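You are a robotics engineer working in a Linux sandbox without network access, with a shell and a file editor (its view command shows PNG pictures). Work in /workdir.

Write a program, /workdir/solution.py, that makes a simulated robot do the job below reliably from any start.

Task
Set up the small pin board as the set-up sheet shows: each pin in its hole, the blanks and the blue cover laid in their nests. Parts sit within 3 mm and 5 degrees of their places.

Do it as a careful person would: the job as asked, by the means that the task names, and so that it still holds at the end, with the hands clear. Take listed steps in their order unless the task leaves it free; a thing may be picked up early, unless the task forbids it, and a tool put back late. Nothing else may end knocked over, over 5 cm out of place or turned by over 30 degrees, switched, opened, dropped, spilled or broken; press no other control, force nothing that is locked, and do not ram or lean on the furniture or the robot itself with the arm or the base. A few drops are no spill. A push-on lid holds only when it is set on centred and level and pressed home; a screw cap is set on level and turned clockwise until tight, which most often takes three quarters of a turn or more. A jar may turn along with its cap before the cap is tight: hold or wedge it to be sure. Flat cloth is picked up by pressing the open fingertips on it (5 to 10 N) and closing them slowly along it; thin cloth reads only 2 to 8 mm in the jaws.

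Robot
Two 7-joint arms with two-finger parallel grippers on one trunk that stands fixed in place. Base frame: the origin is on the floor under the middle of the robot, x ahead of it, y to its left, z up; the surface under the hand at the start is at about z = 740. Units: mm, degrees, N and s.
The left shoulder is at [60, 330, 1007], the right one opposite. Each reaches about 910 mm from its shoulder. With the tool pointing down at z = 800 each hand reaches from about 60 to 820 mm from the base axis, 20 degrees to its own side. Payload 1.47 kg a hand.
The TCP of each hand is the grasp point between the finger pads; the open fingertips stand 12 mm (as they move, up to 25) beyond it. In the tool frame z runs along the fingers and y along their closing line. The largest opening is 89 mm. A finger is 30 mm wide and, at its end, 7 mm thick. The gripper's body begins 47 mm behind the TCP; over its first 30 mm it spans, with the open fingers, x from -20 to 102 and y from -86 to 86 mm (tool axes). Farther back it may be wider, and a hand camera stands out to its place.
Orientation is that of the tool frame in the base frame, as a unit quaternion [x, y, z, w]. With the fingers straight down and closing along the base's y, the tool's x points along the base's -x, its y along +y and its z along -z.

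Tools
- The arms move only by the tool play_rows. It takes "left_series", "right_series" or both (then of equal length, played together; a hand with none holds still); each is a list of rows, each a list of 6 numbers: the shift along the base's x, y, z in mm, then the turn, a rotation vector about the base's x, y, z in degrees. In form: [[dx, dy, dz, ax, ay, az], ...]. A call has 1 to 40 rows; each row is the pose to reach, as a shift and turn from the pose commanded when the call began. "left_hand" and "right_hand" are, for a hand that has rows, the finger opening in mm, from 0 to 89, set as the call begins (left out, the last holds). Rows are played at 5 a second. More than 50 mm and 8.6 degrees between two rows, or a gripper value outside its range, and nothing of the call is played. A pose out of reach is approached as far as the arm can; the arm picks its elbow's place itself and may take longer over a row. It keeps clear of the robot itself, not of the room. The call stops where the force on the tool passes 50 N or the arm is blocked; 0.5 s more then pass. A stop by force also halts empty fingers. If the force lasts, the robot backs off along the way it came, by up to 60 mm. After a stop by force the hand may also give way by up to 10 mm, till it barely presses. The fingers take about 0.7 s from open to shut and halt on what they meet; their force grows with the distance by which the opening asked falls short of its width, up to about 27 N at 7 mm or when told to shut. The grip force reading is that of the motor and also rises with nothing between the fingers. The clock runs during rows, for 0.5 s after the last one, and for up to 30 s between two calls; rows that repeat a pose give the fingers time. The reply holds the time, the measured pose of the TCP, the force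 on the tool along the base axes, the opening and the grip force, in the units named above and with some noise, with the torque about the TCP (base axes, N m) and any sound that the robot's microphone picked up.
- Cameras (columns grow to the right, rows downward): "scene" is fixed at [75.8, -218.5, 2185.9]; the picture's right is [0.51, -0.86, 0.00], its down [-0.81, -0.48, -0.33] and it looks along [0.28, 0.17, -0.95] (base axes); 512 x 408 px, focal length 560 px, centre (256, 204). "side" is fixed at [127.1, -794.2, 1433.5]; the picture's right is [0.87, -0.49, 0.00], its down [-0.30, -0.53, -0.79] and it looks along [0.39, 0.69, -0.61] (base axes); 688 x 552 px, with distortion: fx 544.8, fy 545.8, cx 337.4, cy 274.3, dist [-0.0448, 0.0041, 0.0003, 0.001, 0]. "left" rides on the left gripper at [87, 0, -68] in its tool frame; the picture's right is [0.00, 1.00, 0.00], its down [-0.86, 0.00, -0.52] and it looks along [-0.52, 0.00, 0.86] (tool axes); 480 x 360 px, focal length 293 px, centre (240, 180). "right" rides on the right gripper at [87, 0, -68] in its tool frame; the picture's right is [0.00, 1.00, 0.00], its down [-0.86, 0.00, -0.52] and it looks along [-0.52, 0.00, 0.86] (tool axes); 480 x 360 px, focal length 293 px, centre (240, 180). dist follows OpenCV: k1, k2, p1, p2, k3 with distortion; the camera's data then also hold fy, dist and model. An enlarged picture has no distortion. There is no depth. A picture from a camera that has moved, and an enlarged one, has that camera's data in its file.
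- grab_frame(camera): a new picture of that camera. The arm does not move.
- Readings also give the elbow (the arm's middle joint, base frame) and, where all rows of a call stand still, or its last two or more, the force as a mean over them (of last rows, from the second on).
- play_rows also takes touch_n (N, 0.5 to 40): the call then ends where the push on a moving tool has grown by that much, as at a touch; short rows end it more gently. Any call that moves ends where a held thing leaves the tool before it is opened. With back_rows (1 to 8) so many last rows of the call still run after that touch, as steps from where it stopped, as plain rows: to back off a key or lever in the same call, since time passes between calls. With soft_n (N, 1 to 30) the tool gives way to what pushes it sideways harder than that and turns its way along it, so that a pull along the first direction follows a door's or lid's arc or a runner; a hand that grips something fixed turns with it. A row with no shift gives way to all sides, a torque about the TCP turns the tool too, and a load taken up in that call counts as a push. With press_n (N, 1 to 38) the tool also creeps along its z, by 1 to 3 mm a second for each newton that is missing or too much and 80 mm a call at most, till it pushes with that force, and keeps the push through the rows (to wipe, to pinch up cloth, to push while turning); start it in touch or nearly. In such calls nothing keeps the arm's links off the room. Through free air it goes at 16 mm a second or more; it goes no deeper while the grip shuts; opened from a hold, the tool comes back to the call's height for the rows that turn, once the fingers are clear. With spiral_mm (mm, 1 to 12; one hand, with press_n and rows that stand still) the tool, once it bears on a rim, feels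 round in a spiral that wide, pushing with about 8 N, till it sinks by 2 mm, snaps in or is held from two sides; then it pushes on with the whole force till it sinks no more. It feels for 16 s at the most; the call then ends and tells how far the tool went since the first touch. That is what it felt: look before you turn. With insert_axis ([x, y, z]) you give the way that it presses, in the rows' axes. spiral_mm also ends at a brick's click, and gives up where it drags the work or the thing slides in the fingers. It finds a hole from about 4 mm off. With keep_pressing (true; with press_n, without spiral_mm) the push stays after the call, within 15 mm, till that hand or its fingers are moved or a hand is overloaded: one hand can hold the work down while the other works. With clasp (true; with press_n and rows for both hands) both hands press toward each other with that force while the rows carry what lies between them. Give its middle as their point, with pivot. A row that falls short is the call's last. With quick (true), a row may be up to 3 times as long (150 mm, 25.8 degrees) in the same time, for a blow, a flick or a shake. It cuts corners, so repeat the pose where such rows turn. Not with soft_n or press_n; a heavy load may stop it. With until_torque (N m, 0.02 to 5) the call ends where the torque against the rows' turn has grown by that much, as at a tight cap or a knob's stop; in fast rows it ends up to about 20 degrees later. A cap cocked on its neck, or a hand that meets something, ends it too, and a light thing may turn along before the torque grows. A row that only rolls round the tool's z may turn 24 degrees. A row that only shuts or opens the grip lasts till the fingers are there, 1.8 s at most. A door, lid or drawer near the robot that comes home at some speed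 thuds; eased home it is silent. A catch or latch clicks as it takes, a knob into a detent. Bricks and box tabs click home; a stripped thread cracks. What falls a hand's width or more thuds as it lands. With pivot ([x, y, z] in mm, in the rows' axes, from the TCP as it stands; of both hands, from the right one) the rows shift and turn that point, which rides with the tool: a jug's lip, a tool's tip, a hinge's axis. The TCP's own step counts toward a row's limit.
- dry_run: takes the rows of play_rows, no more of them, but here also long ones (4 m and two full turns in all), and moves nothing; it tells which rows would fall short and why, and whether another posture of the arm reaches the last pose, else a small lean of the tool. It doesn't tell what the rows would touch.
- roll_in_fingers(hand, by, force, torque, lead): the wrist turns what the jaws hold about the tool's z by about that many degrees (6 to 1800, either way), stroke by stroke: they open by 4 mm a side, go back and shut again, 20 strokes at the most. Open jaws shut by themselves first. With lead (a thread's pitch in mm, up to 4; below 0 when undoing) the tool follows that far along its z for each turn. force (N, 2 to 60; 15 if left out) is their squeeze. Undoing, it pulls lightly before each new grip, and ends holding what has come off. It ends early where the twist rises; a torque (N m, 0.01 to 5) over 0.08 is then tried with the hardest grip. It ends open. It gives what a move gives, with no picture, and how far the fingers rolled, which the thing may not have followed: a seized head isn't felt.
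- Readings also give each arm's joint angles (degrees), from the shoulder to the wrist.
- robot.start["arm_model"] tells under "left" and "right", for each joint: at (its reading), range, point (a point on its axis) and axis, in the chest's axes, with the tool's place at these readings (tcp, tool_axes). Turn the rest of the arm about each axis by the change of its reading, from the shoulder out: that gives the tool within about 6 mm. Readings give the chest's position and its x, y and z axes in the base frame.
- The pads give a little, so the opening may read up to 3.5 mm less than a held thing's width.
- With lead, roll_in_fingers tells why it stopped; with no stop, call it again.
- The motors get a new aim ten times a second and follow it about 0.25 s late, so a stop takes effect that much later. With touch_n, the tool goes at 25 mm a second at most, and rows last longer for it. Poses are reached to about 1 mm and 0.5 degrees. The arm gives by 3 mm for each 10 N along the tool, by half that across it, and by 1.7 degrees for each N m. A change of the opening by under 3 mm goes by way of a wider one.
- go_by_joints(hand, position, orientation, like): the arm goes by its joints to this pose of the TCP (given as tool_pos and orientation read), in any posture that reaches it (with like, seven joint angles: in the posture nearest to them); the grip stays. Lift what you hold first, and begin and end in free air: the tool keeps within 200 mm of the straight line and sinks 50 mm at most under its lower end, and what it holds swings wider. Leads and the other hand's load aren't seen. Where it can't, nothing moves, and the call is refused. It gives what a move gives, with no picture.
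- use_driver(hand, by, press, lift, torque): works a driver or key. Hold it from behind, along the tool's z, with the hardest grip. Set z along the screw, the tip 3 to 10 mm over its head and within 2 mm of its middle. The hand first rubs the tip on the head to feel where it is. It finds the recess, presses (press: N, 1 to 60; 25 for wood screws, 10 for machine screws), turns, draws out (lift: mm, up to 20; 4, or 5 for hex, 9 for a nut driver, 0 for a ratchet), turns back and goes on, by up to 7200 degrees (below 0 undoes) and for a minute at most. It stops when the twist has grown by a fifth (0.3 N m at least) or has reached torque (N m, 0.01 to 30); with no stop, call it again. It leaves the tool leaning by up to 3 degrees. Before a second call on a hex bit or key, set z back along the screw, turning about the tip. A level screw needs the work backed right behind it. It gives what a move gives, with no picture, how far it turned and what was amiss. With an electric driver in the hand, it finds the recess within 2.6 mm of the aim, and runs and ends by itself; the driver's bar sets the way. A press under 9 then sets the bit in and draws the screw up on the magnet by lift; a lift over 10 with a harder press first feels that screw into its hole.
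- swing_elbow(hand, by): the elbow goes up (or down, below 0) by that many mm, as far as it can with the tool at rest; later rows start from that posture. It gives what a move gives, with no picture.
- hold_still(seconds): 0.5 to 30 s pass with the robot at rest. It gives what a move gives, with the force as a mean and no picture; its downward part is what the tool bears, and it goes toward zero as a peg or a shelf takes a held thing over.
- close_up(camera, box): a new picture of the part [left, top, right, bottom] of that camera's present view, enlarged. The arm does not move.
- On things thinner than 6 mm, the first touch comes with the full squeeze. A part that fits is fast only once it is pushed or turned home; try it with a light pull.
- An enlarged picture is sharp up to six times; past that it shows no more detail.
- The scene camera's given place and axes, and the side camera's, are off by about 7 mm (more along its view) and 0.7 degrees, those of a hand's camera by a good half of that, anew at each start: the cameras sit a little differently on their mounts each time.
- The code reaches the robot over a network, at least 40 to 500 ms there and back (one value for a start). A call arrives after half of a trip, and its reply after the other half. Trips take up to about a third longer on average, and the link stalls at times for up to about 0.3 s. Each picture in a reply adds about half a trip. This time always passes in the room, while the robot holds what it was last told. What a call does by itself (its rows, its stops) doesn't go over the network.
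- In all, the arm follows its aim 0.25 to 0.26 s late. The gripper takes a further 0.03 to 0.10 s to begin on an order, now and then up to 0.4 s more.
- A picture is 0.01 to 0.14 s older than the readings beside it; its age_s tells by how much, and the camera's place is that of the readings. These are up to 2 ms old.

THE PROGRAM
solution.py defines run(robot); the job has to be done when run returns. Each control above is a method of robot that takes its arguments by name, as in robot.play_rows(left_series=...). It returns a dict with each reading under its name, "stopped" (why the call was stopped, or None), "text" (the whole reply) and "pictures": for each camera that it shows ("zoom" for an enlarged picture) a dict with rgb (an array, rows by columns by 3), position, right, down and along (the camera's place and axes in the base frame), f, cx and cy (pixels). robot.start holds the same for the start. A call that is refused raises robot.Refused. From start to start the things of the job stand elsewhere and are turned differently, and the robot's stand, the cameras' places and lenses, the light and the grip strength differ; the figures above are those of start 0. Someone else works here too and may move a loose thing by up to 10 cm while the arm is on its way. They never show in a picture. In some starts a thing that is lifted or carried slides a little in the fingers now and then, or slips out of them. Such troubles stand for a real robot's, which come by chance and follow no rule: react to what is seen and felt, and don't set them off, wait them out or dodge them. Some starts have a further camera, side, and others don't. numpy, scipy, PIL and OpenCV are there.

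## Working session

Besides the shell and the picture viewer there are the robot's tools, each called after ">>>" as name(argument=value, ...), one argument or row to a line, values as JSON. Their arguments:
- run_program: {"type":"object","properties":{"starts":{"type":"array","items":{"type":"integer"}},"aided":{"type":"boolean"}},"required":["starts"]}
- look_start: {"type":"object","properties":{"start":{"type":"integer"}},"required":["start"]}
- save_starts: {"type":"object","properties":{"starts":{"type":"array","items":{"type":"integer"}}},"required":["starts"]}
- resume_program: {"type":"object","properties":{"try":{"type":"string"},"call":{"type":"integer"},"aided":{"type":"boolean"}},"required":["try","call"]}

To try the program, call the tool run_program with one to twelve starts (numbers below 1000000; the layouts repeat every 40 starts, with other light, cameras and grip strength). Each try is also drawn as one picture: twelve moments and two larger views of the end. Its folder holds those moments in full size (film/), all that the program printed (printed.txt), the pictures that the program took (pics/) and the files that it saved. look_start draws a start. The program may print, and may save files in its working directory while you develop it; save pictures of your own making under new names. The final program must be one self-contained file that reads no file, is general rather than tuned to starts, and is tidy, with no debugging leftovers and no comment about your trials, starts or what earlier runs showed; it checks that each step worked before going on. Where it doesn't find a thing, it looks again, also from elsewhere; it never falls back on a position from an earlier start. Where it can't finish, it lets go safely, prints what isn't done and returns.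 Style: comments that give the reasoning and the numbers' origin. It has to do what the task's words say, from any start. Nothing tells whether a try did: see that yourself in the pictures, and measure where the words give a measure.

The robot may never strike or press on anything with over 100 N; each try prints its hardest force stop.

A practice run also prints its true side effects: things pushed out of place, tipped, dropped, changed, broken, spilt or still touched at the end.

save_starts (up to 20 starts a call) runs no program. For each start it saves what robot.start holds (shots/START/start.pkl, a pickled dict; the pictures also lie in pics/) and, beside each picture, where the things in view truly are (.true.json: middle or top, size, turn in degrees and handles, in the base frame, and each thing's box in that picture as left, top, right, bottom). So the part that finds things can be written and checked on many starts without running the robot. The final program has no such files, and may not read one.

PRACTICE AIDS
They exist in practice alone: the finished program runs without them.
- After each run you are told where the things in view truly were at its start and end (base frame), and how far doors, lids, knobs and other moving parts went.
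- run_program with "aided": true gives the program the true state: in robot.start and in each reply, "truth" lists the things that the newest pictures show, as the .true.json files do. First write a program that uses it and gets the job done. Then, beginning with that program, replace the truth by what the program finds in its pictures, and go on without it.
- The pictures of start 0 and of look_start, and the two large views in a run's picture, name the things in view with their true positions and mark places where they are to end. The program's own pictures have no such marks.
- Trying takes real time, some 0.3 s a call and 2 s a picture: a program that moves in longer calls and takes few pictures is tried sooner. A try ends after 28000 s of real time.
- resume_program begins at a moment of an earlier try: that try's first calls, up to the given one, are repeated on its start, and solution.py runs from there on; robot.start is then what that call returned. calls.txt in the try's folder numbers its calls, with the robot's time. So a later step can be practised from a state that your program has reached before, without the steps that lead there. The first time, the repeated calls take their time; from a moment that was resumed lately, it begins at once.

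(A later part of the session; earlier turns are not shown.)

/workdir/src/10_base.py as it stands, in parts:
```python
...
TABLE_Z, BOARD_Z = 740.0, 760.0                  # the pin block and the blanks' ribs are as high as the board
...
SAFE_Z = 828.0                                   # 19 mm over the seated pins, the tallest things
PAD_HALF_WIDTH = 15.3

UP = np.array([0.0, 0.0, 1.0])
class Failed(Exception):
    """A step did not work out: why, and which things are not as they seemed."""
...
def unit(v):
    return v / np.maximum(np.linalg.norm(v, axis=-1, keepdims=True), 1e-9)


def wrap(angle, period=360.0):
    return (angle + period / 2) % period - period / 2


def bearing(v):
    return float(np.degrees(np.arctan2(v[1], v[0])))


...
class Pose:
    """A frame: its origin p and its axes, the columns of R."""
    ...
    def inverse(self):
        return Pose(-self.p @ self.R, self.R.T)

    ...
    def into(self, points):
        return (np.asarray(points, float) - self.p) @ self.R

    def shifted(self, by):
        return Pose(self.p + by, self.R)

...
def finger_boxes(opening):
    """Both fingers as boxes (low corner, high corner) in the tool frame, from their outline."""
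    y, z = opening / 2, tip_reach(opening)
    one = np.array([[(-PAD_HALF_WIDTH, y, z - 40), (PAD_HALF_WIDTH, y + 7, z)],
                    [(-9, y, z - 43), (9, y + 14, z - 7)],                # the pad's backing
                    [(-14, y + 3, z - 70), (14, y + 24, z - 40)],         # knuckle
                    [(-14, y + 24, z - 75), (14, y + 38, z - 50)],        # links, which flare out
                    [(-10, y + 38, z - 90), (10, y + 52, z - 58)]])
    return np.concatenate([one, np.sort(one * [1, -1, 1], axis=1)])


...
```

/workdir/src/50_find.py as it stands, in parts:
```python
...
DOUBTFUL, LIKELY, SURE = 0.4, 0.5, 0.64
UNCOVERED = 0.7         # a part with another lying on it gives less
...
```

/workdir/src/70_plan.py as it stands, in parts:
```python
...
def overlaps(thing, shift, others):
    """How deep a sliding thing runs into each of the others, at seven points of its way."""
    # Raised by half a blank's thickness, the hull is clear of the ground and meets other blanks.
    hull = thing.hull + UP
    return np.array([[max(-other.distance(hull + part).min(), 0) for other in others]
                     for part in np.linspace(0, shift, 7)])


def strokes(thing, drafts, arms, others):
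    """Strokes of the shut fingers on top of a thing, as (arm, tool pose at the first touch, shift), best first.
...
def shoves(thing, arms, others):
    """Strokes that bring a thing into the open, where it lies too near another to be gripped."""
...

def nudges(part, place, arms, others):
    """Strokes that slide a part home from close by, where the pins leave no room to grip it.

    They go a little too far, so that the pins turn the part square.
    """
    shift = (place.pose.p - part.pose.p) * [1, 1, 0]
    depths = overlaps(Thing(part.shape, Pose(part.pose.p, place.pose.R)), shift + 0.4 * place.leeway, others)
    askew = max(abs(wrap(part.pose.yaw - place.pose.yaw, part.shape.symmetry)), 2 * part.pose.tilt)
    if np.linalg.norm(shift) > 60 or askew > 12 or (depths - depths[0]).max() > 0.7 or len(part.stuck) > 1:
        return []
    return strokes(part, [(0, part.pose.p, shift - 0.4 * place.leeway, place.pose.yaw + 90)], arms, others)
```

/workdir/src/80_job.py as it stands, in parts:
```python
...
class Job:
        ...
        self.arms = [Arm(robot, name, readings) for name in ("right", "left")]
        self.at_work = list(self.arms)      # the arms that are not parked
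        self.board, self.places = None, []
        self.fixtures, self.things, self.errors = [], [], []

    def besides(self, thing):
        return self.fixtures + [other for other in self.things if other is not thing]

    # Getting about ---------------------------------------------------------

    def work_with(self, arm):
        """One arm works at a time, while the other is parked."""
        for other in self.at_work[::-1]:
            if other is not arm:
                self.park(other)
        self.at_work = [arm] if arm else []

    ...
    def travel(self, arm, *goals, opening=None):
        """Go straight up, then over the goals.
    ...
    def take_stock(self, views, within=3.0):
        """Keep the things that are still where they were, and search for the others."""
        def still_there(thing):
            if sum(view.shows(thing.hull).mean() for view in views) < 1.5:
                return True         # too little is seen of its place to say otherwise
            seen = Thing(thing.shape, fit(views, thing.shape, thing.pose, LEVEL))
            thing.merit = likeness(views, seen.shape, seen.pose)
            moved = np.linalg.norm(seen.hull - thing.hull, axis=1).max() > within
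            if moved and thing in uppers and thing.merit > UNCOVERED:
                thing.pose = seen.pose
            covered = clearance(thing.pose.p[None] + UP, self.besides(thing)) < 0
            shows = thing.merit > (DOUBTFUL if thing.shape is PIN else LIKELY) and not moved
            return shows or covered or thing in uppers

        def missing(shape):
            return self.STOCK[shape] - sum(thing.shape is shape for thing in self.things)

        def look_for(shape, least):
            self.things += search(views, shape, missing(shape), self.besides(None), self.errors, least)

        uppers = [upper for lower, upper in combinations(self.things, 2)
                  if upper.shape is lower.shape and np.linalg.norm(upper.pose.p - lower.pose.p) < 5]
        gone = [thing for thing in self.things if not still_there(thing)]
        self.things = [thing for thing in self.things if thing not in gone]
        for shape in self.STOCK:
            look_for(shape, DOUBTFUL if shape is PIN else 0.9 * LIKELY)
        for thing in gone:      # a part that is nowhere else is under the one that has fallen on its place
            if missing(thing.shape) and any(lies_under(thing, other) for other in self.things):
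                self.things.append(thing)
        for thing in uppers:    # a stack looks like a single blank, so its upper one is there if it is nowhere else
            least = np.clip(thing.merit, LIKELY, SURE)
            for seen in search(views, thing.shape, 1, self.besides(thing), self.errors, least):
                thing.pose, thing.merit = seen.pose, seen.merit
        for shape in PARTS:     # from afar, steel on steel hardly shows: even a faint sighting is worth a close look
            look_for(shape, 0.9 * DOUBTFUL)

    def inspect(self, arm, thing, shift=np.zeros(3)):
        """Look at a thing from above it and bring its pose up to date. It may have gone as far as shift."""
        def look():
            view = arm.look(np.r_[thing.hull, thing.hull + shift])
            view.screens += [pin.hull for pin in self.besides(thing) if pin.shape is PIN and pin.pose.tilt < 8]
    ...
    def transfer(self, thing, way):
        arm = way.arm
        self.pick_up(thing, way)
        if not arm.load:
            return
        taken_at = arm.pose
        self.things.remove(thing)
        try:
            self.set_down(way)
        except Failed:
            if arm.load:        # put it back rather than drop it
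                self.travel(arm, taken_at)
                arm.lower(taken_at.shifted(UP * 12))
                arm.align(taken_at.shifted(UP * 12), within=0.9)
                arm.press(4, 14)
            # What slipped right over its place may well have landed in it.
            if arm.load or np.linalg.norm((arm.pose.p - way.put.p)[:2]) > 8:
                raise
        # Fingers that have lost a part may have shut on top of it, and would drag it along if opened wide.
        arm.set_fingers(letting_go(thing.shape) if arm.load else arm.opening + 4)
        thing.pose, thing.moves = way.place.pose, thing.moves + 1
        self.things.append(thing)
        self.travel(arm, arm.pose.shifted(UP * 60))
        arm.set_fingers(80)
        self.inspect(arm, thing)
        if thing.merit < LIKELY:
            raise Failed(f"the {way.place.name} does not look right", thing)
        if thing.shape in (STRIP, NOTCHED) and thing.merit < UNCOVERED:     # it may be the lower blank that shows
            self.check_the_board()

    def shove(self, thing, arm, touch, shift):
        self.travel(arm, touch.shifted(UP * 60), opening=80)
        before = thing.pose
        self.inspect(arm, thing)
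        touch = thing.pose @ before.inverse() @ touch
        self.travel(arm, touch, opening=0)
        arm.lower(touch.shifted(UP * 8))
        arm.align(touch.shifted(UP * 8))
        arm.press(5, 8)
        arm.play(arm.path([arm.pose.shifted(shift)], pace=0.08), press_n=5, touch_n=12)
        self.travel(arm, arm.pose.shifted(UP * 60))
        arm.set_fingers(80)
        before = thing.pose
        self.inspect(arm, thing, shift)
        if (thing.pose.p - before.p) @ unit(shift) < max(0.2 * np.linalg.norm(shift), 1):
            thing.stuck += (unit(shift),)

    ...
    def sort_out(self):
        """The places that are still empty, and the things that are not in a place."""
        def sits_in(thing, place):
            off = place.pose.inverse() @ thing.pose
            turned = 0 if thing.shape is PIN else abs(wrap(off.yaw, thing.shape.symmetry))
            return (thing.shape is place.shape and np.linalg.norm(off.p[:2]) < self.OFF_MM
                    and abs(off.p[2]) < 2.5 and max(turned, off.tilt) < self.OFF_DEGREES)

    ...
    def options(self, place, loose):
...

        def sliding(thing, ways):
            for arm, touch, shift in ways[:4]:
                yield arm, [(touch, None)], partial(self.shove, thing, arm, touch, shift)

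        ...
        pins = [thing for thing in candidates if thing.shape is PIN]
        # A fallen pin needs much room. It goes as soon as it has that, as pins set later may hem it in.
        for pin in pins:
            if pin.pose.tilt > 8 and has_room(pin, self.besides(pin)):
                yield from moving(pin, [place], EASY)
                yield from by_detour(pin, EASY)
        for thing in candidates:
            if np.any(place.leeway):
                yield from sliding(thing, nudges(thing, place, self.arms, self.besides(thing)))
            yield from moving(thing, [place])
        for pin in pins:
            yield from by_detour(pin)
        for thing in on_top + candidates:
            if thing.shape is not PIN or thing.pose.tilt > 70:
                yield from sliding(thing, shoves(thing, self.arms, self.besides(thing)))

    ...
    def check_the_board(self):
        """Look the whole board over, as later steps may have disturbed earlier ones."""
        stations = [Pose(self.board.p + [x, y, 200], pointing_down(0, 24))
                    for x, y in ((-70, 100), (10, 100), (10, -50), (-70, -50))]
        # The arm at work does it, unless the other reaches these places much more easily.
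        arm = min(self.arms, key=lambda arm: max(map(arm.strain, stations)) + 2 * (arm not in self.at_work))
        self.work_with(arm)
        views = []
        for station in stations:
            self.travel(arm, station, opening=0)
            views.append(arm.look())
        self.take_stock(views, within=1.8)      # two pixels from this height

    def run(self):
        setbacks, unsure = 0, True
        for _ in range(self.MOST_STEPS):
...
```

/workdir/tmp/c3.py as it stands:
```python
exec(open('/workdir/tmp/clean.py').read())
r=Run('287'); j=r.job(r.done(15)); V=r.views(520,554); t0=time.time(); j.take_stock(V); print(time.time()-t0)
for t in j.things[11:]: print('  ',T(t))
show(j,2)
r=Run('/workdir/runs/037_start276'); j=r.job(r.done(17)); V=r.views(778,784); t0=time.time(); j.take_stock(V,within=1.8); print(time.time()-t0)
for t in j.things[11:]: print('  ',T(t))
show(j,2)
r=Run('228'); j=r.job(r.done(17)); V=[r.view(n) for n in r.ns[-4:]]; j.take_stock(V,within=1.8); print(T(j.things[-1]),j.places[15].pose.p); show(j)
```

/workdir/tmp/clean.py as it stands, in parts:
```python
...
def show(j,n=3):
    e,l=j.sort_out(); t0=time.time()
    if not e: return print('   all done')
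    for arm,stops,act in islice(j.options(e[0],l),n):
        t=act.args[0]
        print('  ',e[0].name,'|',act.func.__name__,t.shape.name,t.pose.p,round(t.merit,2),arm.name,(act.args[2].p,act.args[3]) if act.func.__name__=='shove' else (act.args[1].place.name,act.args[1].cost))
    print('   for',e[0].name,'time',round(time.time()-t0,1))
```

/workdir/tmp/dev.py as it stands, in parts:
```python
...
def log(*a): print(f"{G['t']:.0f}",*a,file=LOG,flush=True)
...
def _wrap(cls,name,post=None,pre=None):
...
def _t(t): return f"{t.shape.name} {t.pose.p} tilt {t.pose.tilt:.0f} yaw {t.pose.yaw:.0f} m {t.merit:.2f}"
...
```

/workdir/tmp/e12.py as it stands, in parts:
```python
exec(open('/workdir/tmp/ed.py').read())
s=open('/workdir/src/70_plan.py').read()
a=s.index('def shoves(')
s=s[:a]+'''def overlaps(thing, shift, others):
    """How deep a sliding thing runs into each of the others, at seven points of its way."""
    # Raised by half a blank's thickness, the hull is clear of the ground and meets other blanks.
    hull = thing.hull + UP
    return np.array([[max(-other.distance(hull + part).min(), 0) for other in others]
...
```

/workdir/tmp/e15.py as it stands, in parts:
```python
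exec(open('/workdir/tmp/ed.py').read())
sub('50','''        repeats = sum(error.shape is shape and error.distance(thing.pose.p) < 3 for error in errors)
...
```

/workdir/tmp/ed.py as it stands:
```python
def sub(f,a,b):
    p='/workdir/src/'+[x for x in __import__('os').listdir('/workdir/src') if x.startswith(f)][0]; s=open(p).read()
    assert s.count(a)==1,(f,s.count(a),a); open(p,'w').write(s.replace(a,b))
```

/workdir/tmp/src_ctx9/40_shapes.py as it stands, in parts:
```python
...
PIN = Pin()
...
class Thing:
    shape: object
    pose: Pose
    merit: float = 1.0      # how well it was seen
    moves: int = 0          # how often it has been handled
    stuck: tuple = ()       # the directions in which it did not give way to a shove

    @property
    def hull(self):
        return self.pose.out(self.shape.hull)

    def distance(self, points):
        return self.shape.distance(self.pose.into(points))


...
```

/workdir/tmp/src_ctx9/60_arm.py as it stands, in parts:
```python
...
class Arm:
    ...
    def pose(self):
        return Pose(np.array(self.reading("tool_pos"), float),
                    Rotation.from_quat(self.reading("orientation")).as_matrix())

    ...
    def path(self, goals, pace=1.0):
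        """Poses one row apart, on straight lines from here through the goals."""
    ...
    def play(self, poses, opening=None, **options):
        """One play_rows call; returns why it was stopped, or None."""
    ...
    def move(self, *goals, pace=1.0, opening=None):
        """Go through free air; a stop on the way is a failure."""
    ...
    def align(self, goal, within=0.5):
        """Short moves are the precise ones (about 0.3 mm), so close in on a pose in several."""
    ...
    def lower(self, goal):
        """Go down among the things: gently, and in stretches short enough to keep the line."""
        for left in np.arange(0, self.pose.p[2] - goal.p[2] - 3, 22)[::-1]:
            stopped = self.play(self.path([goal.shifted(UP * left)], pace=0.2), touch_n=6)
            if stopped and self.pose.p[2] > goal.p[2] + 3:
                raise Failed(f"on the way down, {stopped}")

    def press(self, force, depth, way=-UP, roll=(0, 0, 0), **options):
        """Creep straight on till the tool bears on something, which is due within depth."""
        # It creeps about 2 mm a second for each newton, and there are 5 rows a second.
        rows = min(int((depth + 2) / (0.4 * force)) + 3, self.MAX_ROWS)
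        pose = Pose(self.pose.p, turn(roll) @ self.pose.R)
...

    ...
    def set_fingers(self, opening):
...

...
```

```bash
cd /workdir && rm -rf tmp/src_040 && cp -r src tmp/src_040 && python3 - <<'E'
exec(open('/workdir/tmp/ed.py').read())
p='/workdir/src/70_plan.py'; s=open(p).read(); i=s.index('def nudges(')
open(p,'w').write(s[:i]+'''def sweeps(part, place, arm, others):
    """Two strokes along the board that push a part home from close by, with any blank beneath it:
    one on its side and one on its end, as (tool pose at the first touch, shift). Empty if they won't do.

    They go 1 mm too far, which the arm gives way by, so that the pins turn the part square.
    """
    shape, offset = part.shape, (place.pose.p - part.pose.p) * [1, 1, 0]
    depths = overlaps(Thing(shape, Pose(part.pose.p, place.pose.R)), offset + 0.4 * place.leeway, others)
    askew = max(abs(wrap(part.pose.yaw - place.pose.yaw, shape.symmetry)), 2 * part.pose.tilt)
    if np.linalg.norm(offset) > 45 or askew > 12 or (depths - depths[0]).max() > 1.2 or part.moves > 4:
        return []
    ways = []
    for way, size in ((place.pose.R[:, 1], shape.width), (-place.pose.R[:, 0], shape.length)):
        edge = np.r_[place.pose.p[:2], BOARD_Z] - way * size / 2
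        run_up = max(np.max((edge - part.hull) @ way) + 5, 20)      # a blank out by up to 15 mm may not be made out
        draft = 0, edge - way * (run_up + TIP_THICKNESS), way * (run_up + 1), bearing(way) + 90
        ways += strokes(part, [draft], [arm], others)[:1]
    return [way[1:] for way in ways] if len(ways) == 2 else []


''')
sub('10','PAD_HALF_WIDTH = 15.3','PAD_HALF_WIDTH, TIP_THICKNESS = 15.3, 7.0')
sub('10','(PAD_HALF_WIDTH, y + 7, z)','(PAD_HALF_WIDTH, y + TIP_THICKNESS, z)')
sub('40','''    stuck: tuple = ()       # the directions in which it did not give way to a shove
''','''    stuck: tuple = ()       # the directions in which it did not give way to a shove
    square: bool = True     # not so for a blank that is out of line with the one beneath
''')
sub('80','''        thing.pose, thing.moves = way.place.pose, thing.moves + 1
        self.things.append(thing)
        self.travel(arm, arm.pose.shifted(UP * 60))
        arm.set_fingers(80)
        self.inspect(arm, thing)
        if thing.merit < LIKELY:
            raise Failed(f"the {way.place.name} does not look right", thing)
''','''        self.things.append(thing)
        self.verify(arm, thing, way.place, arm.pose.shifted(UP * 60))

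    def verify(self, arm, thing, place, viewpoint):
        """See how a thing lies that has just been brought to a place."""
        thing.pose, thing.moves, thing.square = place.pose, thing.moves + 1, True
        self.travel(arm, viewpoint)
        arm.set_fingers(80)
        self.inspect(arm, thing)
        if thing.merit < LIKELY:
            raise Failed(f"the {place.name} does not look right", thing)
''')
sub('80','''    def shove(self, thing, arm, touch, shift):
''','''    def stroke(self, arm, touch, shift):
        self.travel(arm, touch, opening=0)
        arm.lower(touch.shifted(UP * 8))
        arm.align(touch.shifted(UP * 8))
        arm.press(5, 8)
        end = Pose(np.r_[(touch.p + shift)[:2], arm.pose.p[2]], touch.R)
        arm.play(arm.path([end], pace=0.08), press_n=5, touch_n=12)

    def square_up(self, thing, place, arm, ways):
        for touch, shift in ways:
            self.stroke(arm, touch, shift)
            arm.move(arm.pose.shifted(UP - 5 * unit(shift)))        # lifted while pushing, the tips would flip it
        self.verify(arm, thing, place, Pose(place.pose.p + UP * 85, ways[0][0].R))

    def shove(self, thing, arm, touch, shift):
''')
sub('80','''        touch = thing.pose @ before.inverse() @ touch
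        self.travel(arm, touch, opening=0)
        arm.lower(touch.shifted(UP * 8))
        arm.align(touch.shifted(UP * 8))
        arm.press(5, 8)
        arm.play(arm.path([arm.pose.shifted(shift)], pace=0.08), press_n=5, touch_n=12)
''','''        self.stroke(arm, thing.pose @ before.inverse() @ touch, shift)
''')
sub('80','''            return (thing.shape is place.shape and np.linalg.norm(off.p[:2]) < self.OFF_MM
''','''            return (thing.shape is place.shape and thing.square and np.linalg.norm(off.p[:2]) < self.OFF_MM
''')
sub('80','''        def sliding(thing, ways):
            for arm, touch, shift in ways[:4]:
''','''        def squaring(part):
            for arm in sorted(self.arms, key=lambda arm: arm not in self.at_work):
                if ways := sweeps(part, place, arm, self.besides(part)):
                    yield arm, [(touch, None) for touch, _ in ways], partial(self.square_up, part, place, arm, ways)

        def sliding(thing):
            for arm, touch, shift in shoves(thing, self.arms, self.besides(thing))[:4]:
''')
sub('80','''sliding(thing, nudges(thing, place, self.arms, self.besides(thing)))''','''squaring(thing)''')
sub('80','''sliding(thing, shoves(thing, self.arms, self.besides(thing)))''','''sliding(thing)''')
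sub('80','''        uppers = [upper for lower, upper in combinations(self.things, 2)
                  if upper.shape is lower.shape and np.linalg.norm(upper.pose.p - lower.pose.p) < 5]
''','''        stacks = self.stacks()
''')
sub('80','''            if moved and thing in uppers and thing.merit > UNCOVERED:
                thing.pose = seen.pose
''','''            stacked = any(thing in stack for stack in stacks)
            if moved and stacked and thing.merit > UNCOVERED:
                thing.pose = seen.pose
''')
sub('80','return shows or covered or thing in uppers','return shows or covered or stacked')
sub('80','''        for thing in uppers:    # a stack''','''        for _, thing in stacks:     # a stack''')
sub('80','''    # Getting about ---''','''    def stacks(self):
        """The pairs of like blanks that lie on each other, as (lower, upper)."""
        return [(lower, upper) for lower, upper in combinations(self.things, 2)
                if upper.shape is lower.shape and np.linalg.norm(upper.pose.p - lower.pose.p) < 5]

    # Getting about ---''')
sub('80','''        self.take_stock(views, within=1.8)      # two pixels from this height
''','''        self.take_stock(views, within=1.8)      # two pixels from this height
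        for _, upper in self.stacks():          # staggered, it has no clean outline; squared thrice, it is the light
            upper.square = upper.merit > UNCOVERED or upper.moves > 3
''')
E
cat > tmp/stress3.py <<'E'

# practice only: one nest; the lower blank is set down out of place, later the upper is dragged off twice
_po=places_on; ST={}
def places_on(board):
    P=_po(board); return P[3:6]+P[13:15] if ST['n'] else P[0:3]+P[11:13]
def _say(j,tag):
    p=j.places[-1]; log(tag,[(p.pose.into(t['centre']).round(),t.get('turn',t.get('yaw'))) for t in j.robot.grab_frame(camera=j.at_work[0].name if j.at_work else 'scene')['truth'] if p.shape.name in t['name']])
_wrap(Job,'square_up',lambda r,x,s,*a:_say(s,'TRUE squared'),lambda s,t,p,a,w:log('SQUARE',_t(t),a.name,[sh for _,sh in w]))
_v=Job.verify
def _verify(self,arm,thing,place,viewpoint):
    _v(self,arm,thing,place,viewpoint); rng=ST['rng']
    if thing.shape is not PIN and (len(ST['done'])==0 or place is self.places[-1] and len(ST['done'])<3 and not self.sort_out()[0] and thing.merit>.8):
        d=[6,rng.uniform(7,13),rng.uniform(18,30)][len(ST['done'])]; ST['done'].append(1); thing.moves=1
        (_,touch,shift),*_=strokes(thing,[(0,thing.pose.p,self.board.R@[rng.uniform(1,7),-d,0],place.pose.yaw+90)],[arm],self.besides(thing))
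        self.work_with(arm); self.stroke(arm,touch,shift); self.travel(arm,arm.pose.shifted(UP*90)); _say(self,'TRUE disturbed')
Job.verify=_verify; Job.MOST_SETBACKS=1; Job.MOST_STEPS=14
_run=run
def run(robot):
    ST['rng']=np.random.default_rng(int(abs(robot.start['left_tool_pos'][0])*10)); ST['n']=ST['rng'].random()<.5; ST['done']=[]; _run(robot)
E
./build.sh tmp/dev.py tmp/stress3.py && python3 -m pyflakes src/*.py 2>/dev/null | grep -v undefined; sed -i '/^r=Run(.228/d; /^r=Run(.287/,+2d' tmp/c3.py; sed -i "s/(act.args\[2\].p,act.args\[3\]) if act.func.__name__=='shove' else/[(a.p,b) for a,b in act.args[3]] if act.func.__name__=='square_up' else (act.args[2].p,act.args[3]) if act.func.__name__=='shove' else/" tmp/clean.py tmp/u2.py; python3 tmp/c3.py | tail -3
```

```text
   second strip blank | square_up strip blank [ 609.23 -113.23  763.8 ] 0.73 right [(array([ 568.56, -108.87,  784.8 ]), array([40.53,  0.06,  0.  ])), (array([ 639.23, -195.76,  784.8 ]), array([-0.03, 21.  , -0.  ]))]
   second strip blank | transfer strip blank [ 609.23 -113.23  763.8 ] 0.73 right ('second strip blank', np.float64(10.985846600745228))
   for second strip blank time 1.1
```

>>> run_program(
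  starts=[302,308,311,312,322,325],
  aided=true,
)

```text
start 302: the program ran to its end; ended at 516 s after 266 calls; force stops 0; side effects: none; picture: runs/041_start302/film.png
truly, at the start (base frame, mm): nest pin middle [313.0, 249.0, 771.0], turned 167.0 degrees; nest pin middle [349.0, -3.0, 771.0], turned 94.0 degrees; nest pin middle [531.0, 355.0, 771.0], turned 77.0 degrees; nest pin middle [367.0, -110.0, 771.0], turned -28.0 degrees; nest pin middle [410.0, 150.0, 771.0], turned 60.0 degrees; nest pin middle [350.0, 30.0, 771.0], turned -75.0 degrees; nest pin middle [629.0, 423.0, 771.0], turned -152.0 degrees; nest pin middle [598.0, 173.0, 771.0], turned 29.0 degrees; nest pin middle [349.0, 72.0, 771.0], turned 77.0 degrees; nest pin middle [413.0, 425.0, 771.0], turned -152.0 degrees; nest pin middle [382.0, -42.0, 771.0], turned -137.0 degrees; strip blank middle [377.0, -333.0, 761.0], turned -96.0 degrees; strip blank middle [536.0, -350.0, 761.0], turned -96.0 degrees; notched blank middle [457.0, -342.0, 761.0], turned -96.0 degrees; notched blank middle [616.0, -359.0, 761.0], turned -96.0 degrees; pierced blank middle [646.0, 289.0, 761.0], turned -91.0 degrees
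truly, at the end (base frame, mm): nest pin middle [313.0, 249.0, 771.0], turned 167.0 degrees; nest pin middle [621.0, -178.0, 778.0], turned 94.0 degrees; nest pin middle [531.0, 355.0, 771.0], turned 77.0 degrees; nest pin middle [589.0, -82.0, 778.0], turned -34.0 degrees; nest pin middle [410.0, 150.0, 771.0], turned 60.0 degrees; nest pin middle [350.0, 30.0, 771.0], turned -75.0 degrees; nest pin middle [629.0, 423.0, 771.0], turned -152.0 degrees; nest pin middle [598.0, 173.0, 771.0], turned 29.0 degrees; nest pin middle [349.0, 72.0, 771.0], turned 77.0 degrees; nest pin middle [413.0, 425.0, 771.0], turned -152.0 degrees; nest pin middle [621.0, -114.0, 778.0], turned -143.0 degrees; strip blank middle [377.0, -333.0, 761.0], turned -96.0 degrees; strip blank middle [536.0, -350.0, 761.0], turned -96.0 degrees; notched blank middle [589.0, -142.0, 763.0], turned -90.0 degrees; notched blank middle [587.0, -143.0, 761.0], turned -90.0 degrees; pierced blank middle [646.0, 289.0, 761.0], turned -91.0 degrees
The board is set up.

start 308: the program ran to its end; ended at 545 s after 273 calls; force stops 0; side effects: none; picture: runs/041_start308/film.png
truly, at the start (base frame, mm): nest pin middle [253.0, 296.0, 771.0], turned -113.0 degrees; nest pin middle [327.0, 306.0, 771.0], turned 163.0 degrees; nest pin middle [451.0, 83.0, 771.0], turned -165.0 degrees; nest pin middle [273.0, 47.0, 771.0], turned 15.0 degrees; nest pin middle [457.0, 164.0, 771.0], turned 57.0 degrees; nest pin middle [593.0, 158.0, 771.0], turned -118.0 degrees; nest pin middle [266.0, -64.0, 771.0], turned 119.0 degrees; nest pin middle [282.0, -128.0, 771.0], turned 150.0 degrees; nest pin middle [406.0, 132.0, 771.0], turned 70.0 degrees; nest pin middle [580.0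, 70.0, 771.0], turned -63.0 degrees; nest pin middle [591.0, 2.0, 771.0], turned -30.0 degrees; strip blank middle [252.0, -463.0, 761.0], turned -99.0 degrees; strip blank middle [410.0, -487.0, 761.0], turned -99.0 degrees; notched blank middle [331.0, -475.0, 761.0], turned -99.0 degrees; notched blank middle [489.0, -499.0, 761.0], turned -99.0 degrees; pierced blank middle [530.0, 170.0, 761.0], turned -90.0 degrees
truly, at the end (base frame, mm): nest pin middle [253.0, 296.0, 771.0], turned -113.0 degrees; nest pin middle [521.0, -22.0, 778.0], turned 161.0 degrees; nest pin middle [451.0, 83.0, 771.0], turned -165.0 degrees; nest pin middle [273.0, 47.0, 771.0], turned 15.0 degrees; nest pin middle [457.0, 164.0, 771.0], turned 57.0 degrees; nest pin middle [489.0, 10.0, 778.0], turned -125.0 degrees; nest pin middle [266.0, -64.0, 771.0], turned 119.0 degrees; nest pin middle [282.0, -128.0, 771.0], turned 150.0 degrees; nest pin middle [406.0, 132.0, 771.0], turned 70.0 degrees; nest pin middle [521.0, -86.0, 778.0], turned -68.0 degrees; nest pin middle [591.0, 2.0, 771.0], turned -30.0 degrees; strip blank middle [488.0, -59.0, 763.0], turned 90.0 degrees; strip blank middle [487.0, -65.0, 761.0], turned 90.0 degrees; notched blank middle [331.0, -475.0, 761.0], turned -99.0 degrees; notched blank middle [489.0, -499.0, 761.0], turned -99.0 degrees; pierced blank middle [530.0, 170.0, 761.0], turned -90.0 degrees
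The board is set up.

start 311: the program ran to its end; ended at 335 s after 177 calls; force stops 0; side effects: none; picture: runs/041_start311/film.png
truly, at the start (base frame, mm): nest pin middle [551.0, 458.0, 771.0], turned 1.0 degrees; nest pin middle [517.0, 152.0, 771.0], turned 48.0 degrees; nest pin middle [588.0, 441.0, 771.0], turned -151.0 degrees; nest pin middle [322.0, 410.0, 771.0], turned 31.0 degrees; nest pin middle [566.0, 221.0, 771.0], turned -70.0 degrees; nest pin middle [493.0, 439.0, 771.0], turned 130.0 degrees; nest pin middle [385.0, 80.0, 771.0], turned -147.0 degrees; nest pin middle [315.0, -150.0, 771.0], turned -1.0 degrees; nest pin middle [532.0, 318.0, 771.0], turned -36.0 degrees; nest pin middle [337.0, 90.0, 771.0], turned 106.0 degrees; nest pin middle [398.0, 463.0, 771.0], turned 109.0 degrees; strip blank middle [389.0, -382.0, 761.0], turned -85.0 degrees; strip blank middle [548.0, -368.0, 761.0], turned -85.0 degrees; notched blank middle [469.0, -375.0, 761.0], turned -85.0 degrees; notched blank middle [628.0, -361.0, 761.0], turned -85.0 degrees; pierced blank middle [675.0, 289.0, 761.0], turned -75.0 degrees
truly, at the end (base frame, mm): nest pin middle [551.0, 458.0, 771.0], turned 1.0 degrees; nest pin middle [517.0, 152.0, 771.0], turned 48.0 degrees; nest pin middle [588.0, 441.0, 771.0], turned -151.0 degrees; nest pin middle [322.0, 410.0, 771.0], turned 31.0 degrees; nest pin middle [566.0, 221.0, 771.0], turned -70.0 degrees; nest pin middle [493.0, 439.0, 771.0], turned 130.0 degrees; nest pin middle [383.0, 80.0, 771.0], turned -151.0 degrees; nest pin middle [589.0, -82.0, 778.0], turned -5.0 degrees; nest pin middle [532.0, 318.0, 771.0], turned -36.0 degrees; nest pin middle [621.0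, -114.0, 778.0], turned 106.0 degrees; nest pin middle [398.0, 463.0, 771.0], turned 109.0 degrees; strip blank middle [389.0, -382.0, 761.0], turned -85.0 degrees; strip blank middle [548.0, -368.0, 761.0], turned -85.0 degrees; notched blank middle [469.0, -375.0, 761.0], turned -85.0 degrees; notched blank middle [628.0, -361.0, 761.0], turned -85.0 degrees; pierced blank middle [675.0, 289.0, 761.0], turned -75.0 degrees
pin slipped out of fingers
pin slipped out of fingers
Not done: pin in J7, notched blank, second notched

start 312: the program ran to its end; ended at 793 s after 421 calls; force stops 0; side effects: none; picture: runs/041_start312/film.png
truly, at the start (base frame, mm): nest pin middle [343.0, 393.0, 771.0], turned -78.0 degrees; nest pin middle [236.0, 102.0, 771.0], turned -7.0 degrees; nest pin middle [270.0, 36.0, 771.0], turned 172.0 degrees; nest pin middle [229.0, -29.0, 771.0], turned 9.0 degrees; nest pin middle [245.0, 363.0, 771.0], turned -64.0 degrees; nest pin middle [430.0, 437.0, 771.0], turned 3.0 degrees; nest pin middle [238.0, -82.0, 771.0], turned 177.0 degrees; nest pin middle [321.0, 350.0, 771.0], turned -117.0 degrees; nest pin middle [587.0, 0.0, 771.0], turned -110.0 degrees; nest pin middle [594.0, 93.0, 771.0], turned -141.0 degrees; nest pin middle [428.0, 159.0, 771.0], turned -43.0 degrees; strip blank middle [268.0, -415.0, 761.0], turned -97.0 degrees; strip blank middle [426.0, -435.0, 761.0], turned -97.0 degrees; notched blank middle [347.0, -425.0, 761.0], turned -97.0 degrees; notched blank middle [506.0, -444.0, 761.0], turned -97.0 degrees; pierced blank middle [573.0, 206.0, 761.0], turned -100.0 degrees
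truly, at the end (base frame, mm): nest pin middle [343.0, 393.0, 771.0], turned -78.0 degrees; nest pin middle [236.0, 102.0, 771.0], turned -7.0 degrees; nest pin middle [521.0, -228.0, 778.0], turned 174.0 degrees; nest pin middle [521.0, -164.0, 778.0], turned 3.0 degrees; nest pin middle [245.0, 363.0, 771.0], turned -64.0 degrees; nest pin middle [430.0, 437.0, 771.0], turned 3.0 degrees; nest pin middle [489.0, -132.0, 778.0], turned 171.0 degrees; nest pin middle [321.0, 350.0, 771.0], turned -117.0 degrees; nest pin middle [587.0, 0.0, 771.0], turned -110.0 degrees; nest pin middle [594.0, 93.0, 771.0], turned -141.0 degrees; nest pin middle [428.0, 159.0, 771.0], turned -43.0 degrees; strip blank middle [268.0, -415.0, 761.0], turned -97.0 degrees; strip blank middle [426.0, -435.0, 761.0], turned -97.0 degrees; notched blank middle [489.0, -197.0, 763.0], turned -90.0 degrees; notched blank middle [489.0, -192.0, 761.0], turned -91.0 degrees; pierced blank middle [573.0, 206.0, 761.0], turned -100.0 degrees
pin is not where it was
Not done: second notched blank

start 322: the program ran to its end; ended at 893 s after 428 calls; force stops 0; side effects: none; picture: runs/041_start322/film.png
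truly, at the start (base frame, mm): nest pin middle [368.0, 32.0, 771.0], turned -168.0 degrees; nest pin middle [404.0, 58.0, 771.0], turned -94.0 degrees; nest pin middle [521.0, 258.0, 771.0], turned -84.0 degrees; nest pin middle [696.0, -29.0, 771.0], turned 111.0 degrees; nest pin middle [389.0, -97.0, 771.0], turned 80.0 degrees; nest pin middle [334.0, -16.0, 771.0], turned 148.0 degrees; nest pin middle [619.0, 292.0, 771.0], turned 82.0 degrees; nest pin middle [385.0, -159.0, 771.0], turned 50.0 degrees; nest pin middle [344.0, -63.0, 771.0], turned 5.0 degrees; nest pin middle [425.0, 308.0, 771.0], turned 175.0 degrees; nest pin middle [387.0, 326.0, 771.0], turned -5.0 degrees; strip blank middle [357.0, -472.0, 761.0], turned -76.0 degrees; strip blank middle [512.0, -435.0, 761.0], turned -76.0 degrees; notched blank middle [435.0, -454.0, 761.0], turned -76.0 degrees; notched blank middle [590.0, -416.0, 761.0], turned -76.0 degrees; pierced blank middle [639.0, 154.0, 761.0], turned -91.0 degrees
truly, at the end (base frame, mm): nest pin middle [368.0, 32.0, 771.0], turned -168.0 degrees; nest pin middle [404.0, 58.0, 771.0], turned -94.0 degrees; nest pin middle [521.0, 258.0, 771.0], turned -84.0 degrees; nest pin middle [696.0, -29.0, 771.0], turned 111.0 degrees; nest pin middle [621.0, -278.0, 778.0], turned 75.0 degrees; nest pin middle [334.0, -16.0, 771.0], turned 148.0 degrees; nest pin middle [619.0, 292.0, 771.0], turned 82.0 degrees; nest pin middle [589.0, -182.0, 778.0], turned 50.0 degrees; nest pin middle [621.0, -214.0, 778.0], turned 11.0 degrees; nest pin middle [425.0, 308.0, 771.0], turned 175.0 degrees; nest pin middle [387.0, 326.0, 771.0], turned -5.0 degrees; strip blank middle [357.0, -472.0, 761.0], turned -76.0 degrees;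 strip blank middle [512.0, -435.0, 761.0], turned -76.0 degrees; notched blank middle [589.0, -242.0, 763.0], turned -91.0 degrees; notched blank middle [589.0, -243.0, 761.0], turned -91.0 degrees; pierced blank middle [639.0, 154.0, 761.0], turned -91.0 degrees
The board is set up.

start 325: the program ran to its end; ended at 670 s after 375 calls; force stops 0; side effects: none; picture: runs/041_start325/film.png
truly, at the start (base frame, mm): nest pin middle [283.0, 414.0, 771.0], turned -167.0 degrees; nest pin middle [475.0, 179.0, 771.0], turned -26.0 degrees; nest pin middle [292.0, -43.0, 771.0], turned -21.0 degrees; nest pin middle [280.0, 136.0, 771.0], turned 18.0 degrees; nest pin middle [447.0, 409.0, 771.0], turned 169.0 degrees; nest pin middle [639.0, 119.0, 771.0], turned -123.0 degrees; nest pin middle [324.0, 142.0, 771.0], turned -93.0 degrees; nest pin middle [338.0, -14.0, 771.0], turned -48.0 degrees; nest pin middle [636.0, 160.0, 771.0], turned 4.0 degrees; nest pin middle [549.0, 156.0, 771.0], turned -42.0 degrees; nest pin middle [652.0, 287.0, 771.0], turned -7.0 degrees; strip blank middle [337.0, -402.0, 761.0], turned -98.0 degrees; strip blank middle [496.0, -425.0, 761.0], turned -98.0 degrees; notched blank middle [417.0, -413.0, 761.0], turned -98.0 degrees; notched blank middle [575.0, -436.0, 761.0], turned -98.0 degrees; pierced blank middle [566.0, 251.0, 761.0], turned -89.0 degrees
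truly, at the end (base frame, mm): nest pin middle [571.0, 14.0, 778.0], turned -130.0 degrees; nest pin middle [475.0, 179.0, 771.0], turned -26.0 degrees; nest pin middle [292.0, -43.0, 771.0], turned -21.0 degrees; nest pin middle [280.0, 136.0, 771.0], turned 18.0 degrees; nest pin middle [571.0, 78.0, 778.0], turned 162.0 degrees; nest pin middle [639.0, 119.0, 771.0], turned -123.0 degrees; nest pin middle [324.0, 142.0, 771.0], turned -93.0 degrees; nest pin middle [338.0, -14.0, 771.0], turned -48.0 degrees; nest pin middle [636.0, 160.0, 771.0], turned 4.0 degrees; nest pin middle [549.0, 156.0, 771.0], turned -42.0 degrees; nest pin middle [539.0, 110.0, 778.0], turned -13.0 degrees; strip blank middle [539.0, 41.0, 763.0], turned -91.0 degrees; strip blank middle [539.0, 42.0, 761.0], turned -90.0 degrees; notched blank middle [417.0, -413.0, 761.0], turned -98.0 degrees; notched blank middle [575.0, -436.0, 761.0], turned -98.0 degrees; pierced blank middle [566.0, 251.0, 761.0], turned -89.0 degrees
The board is set up.
```

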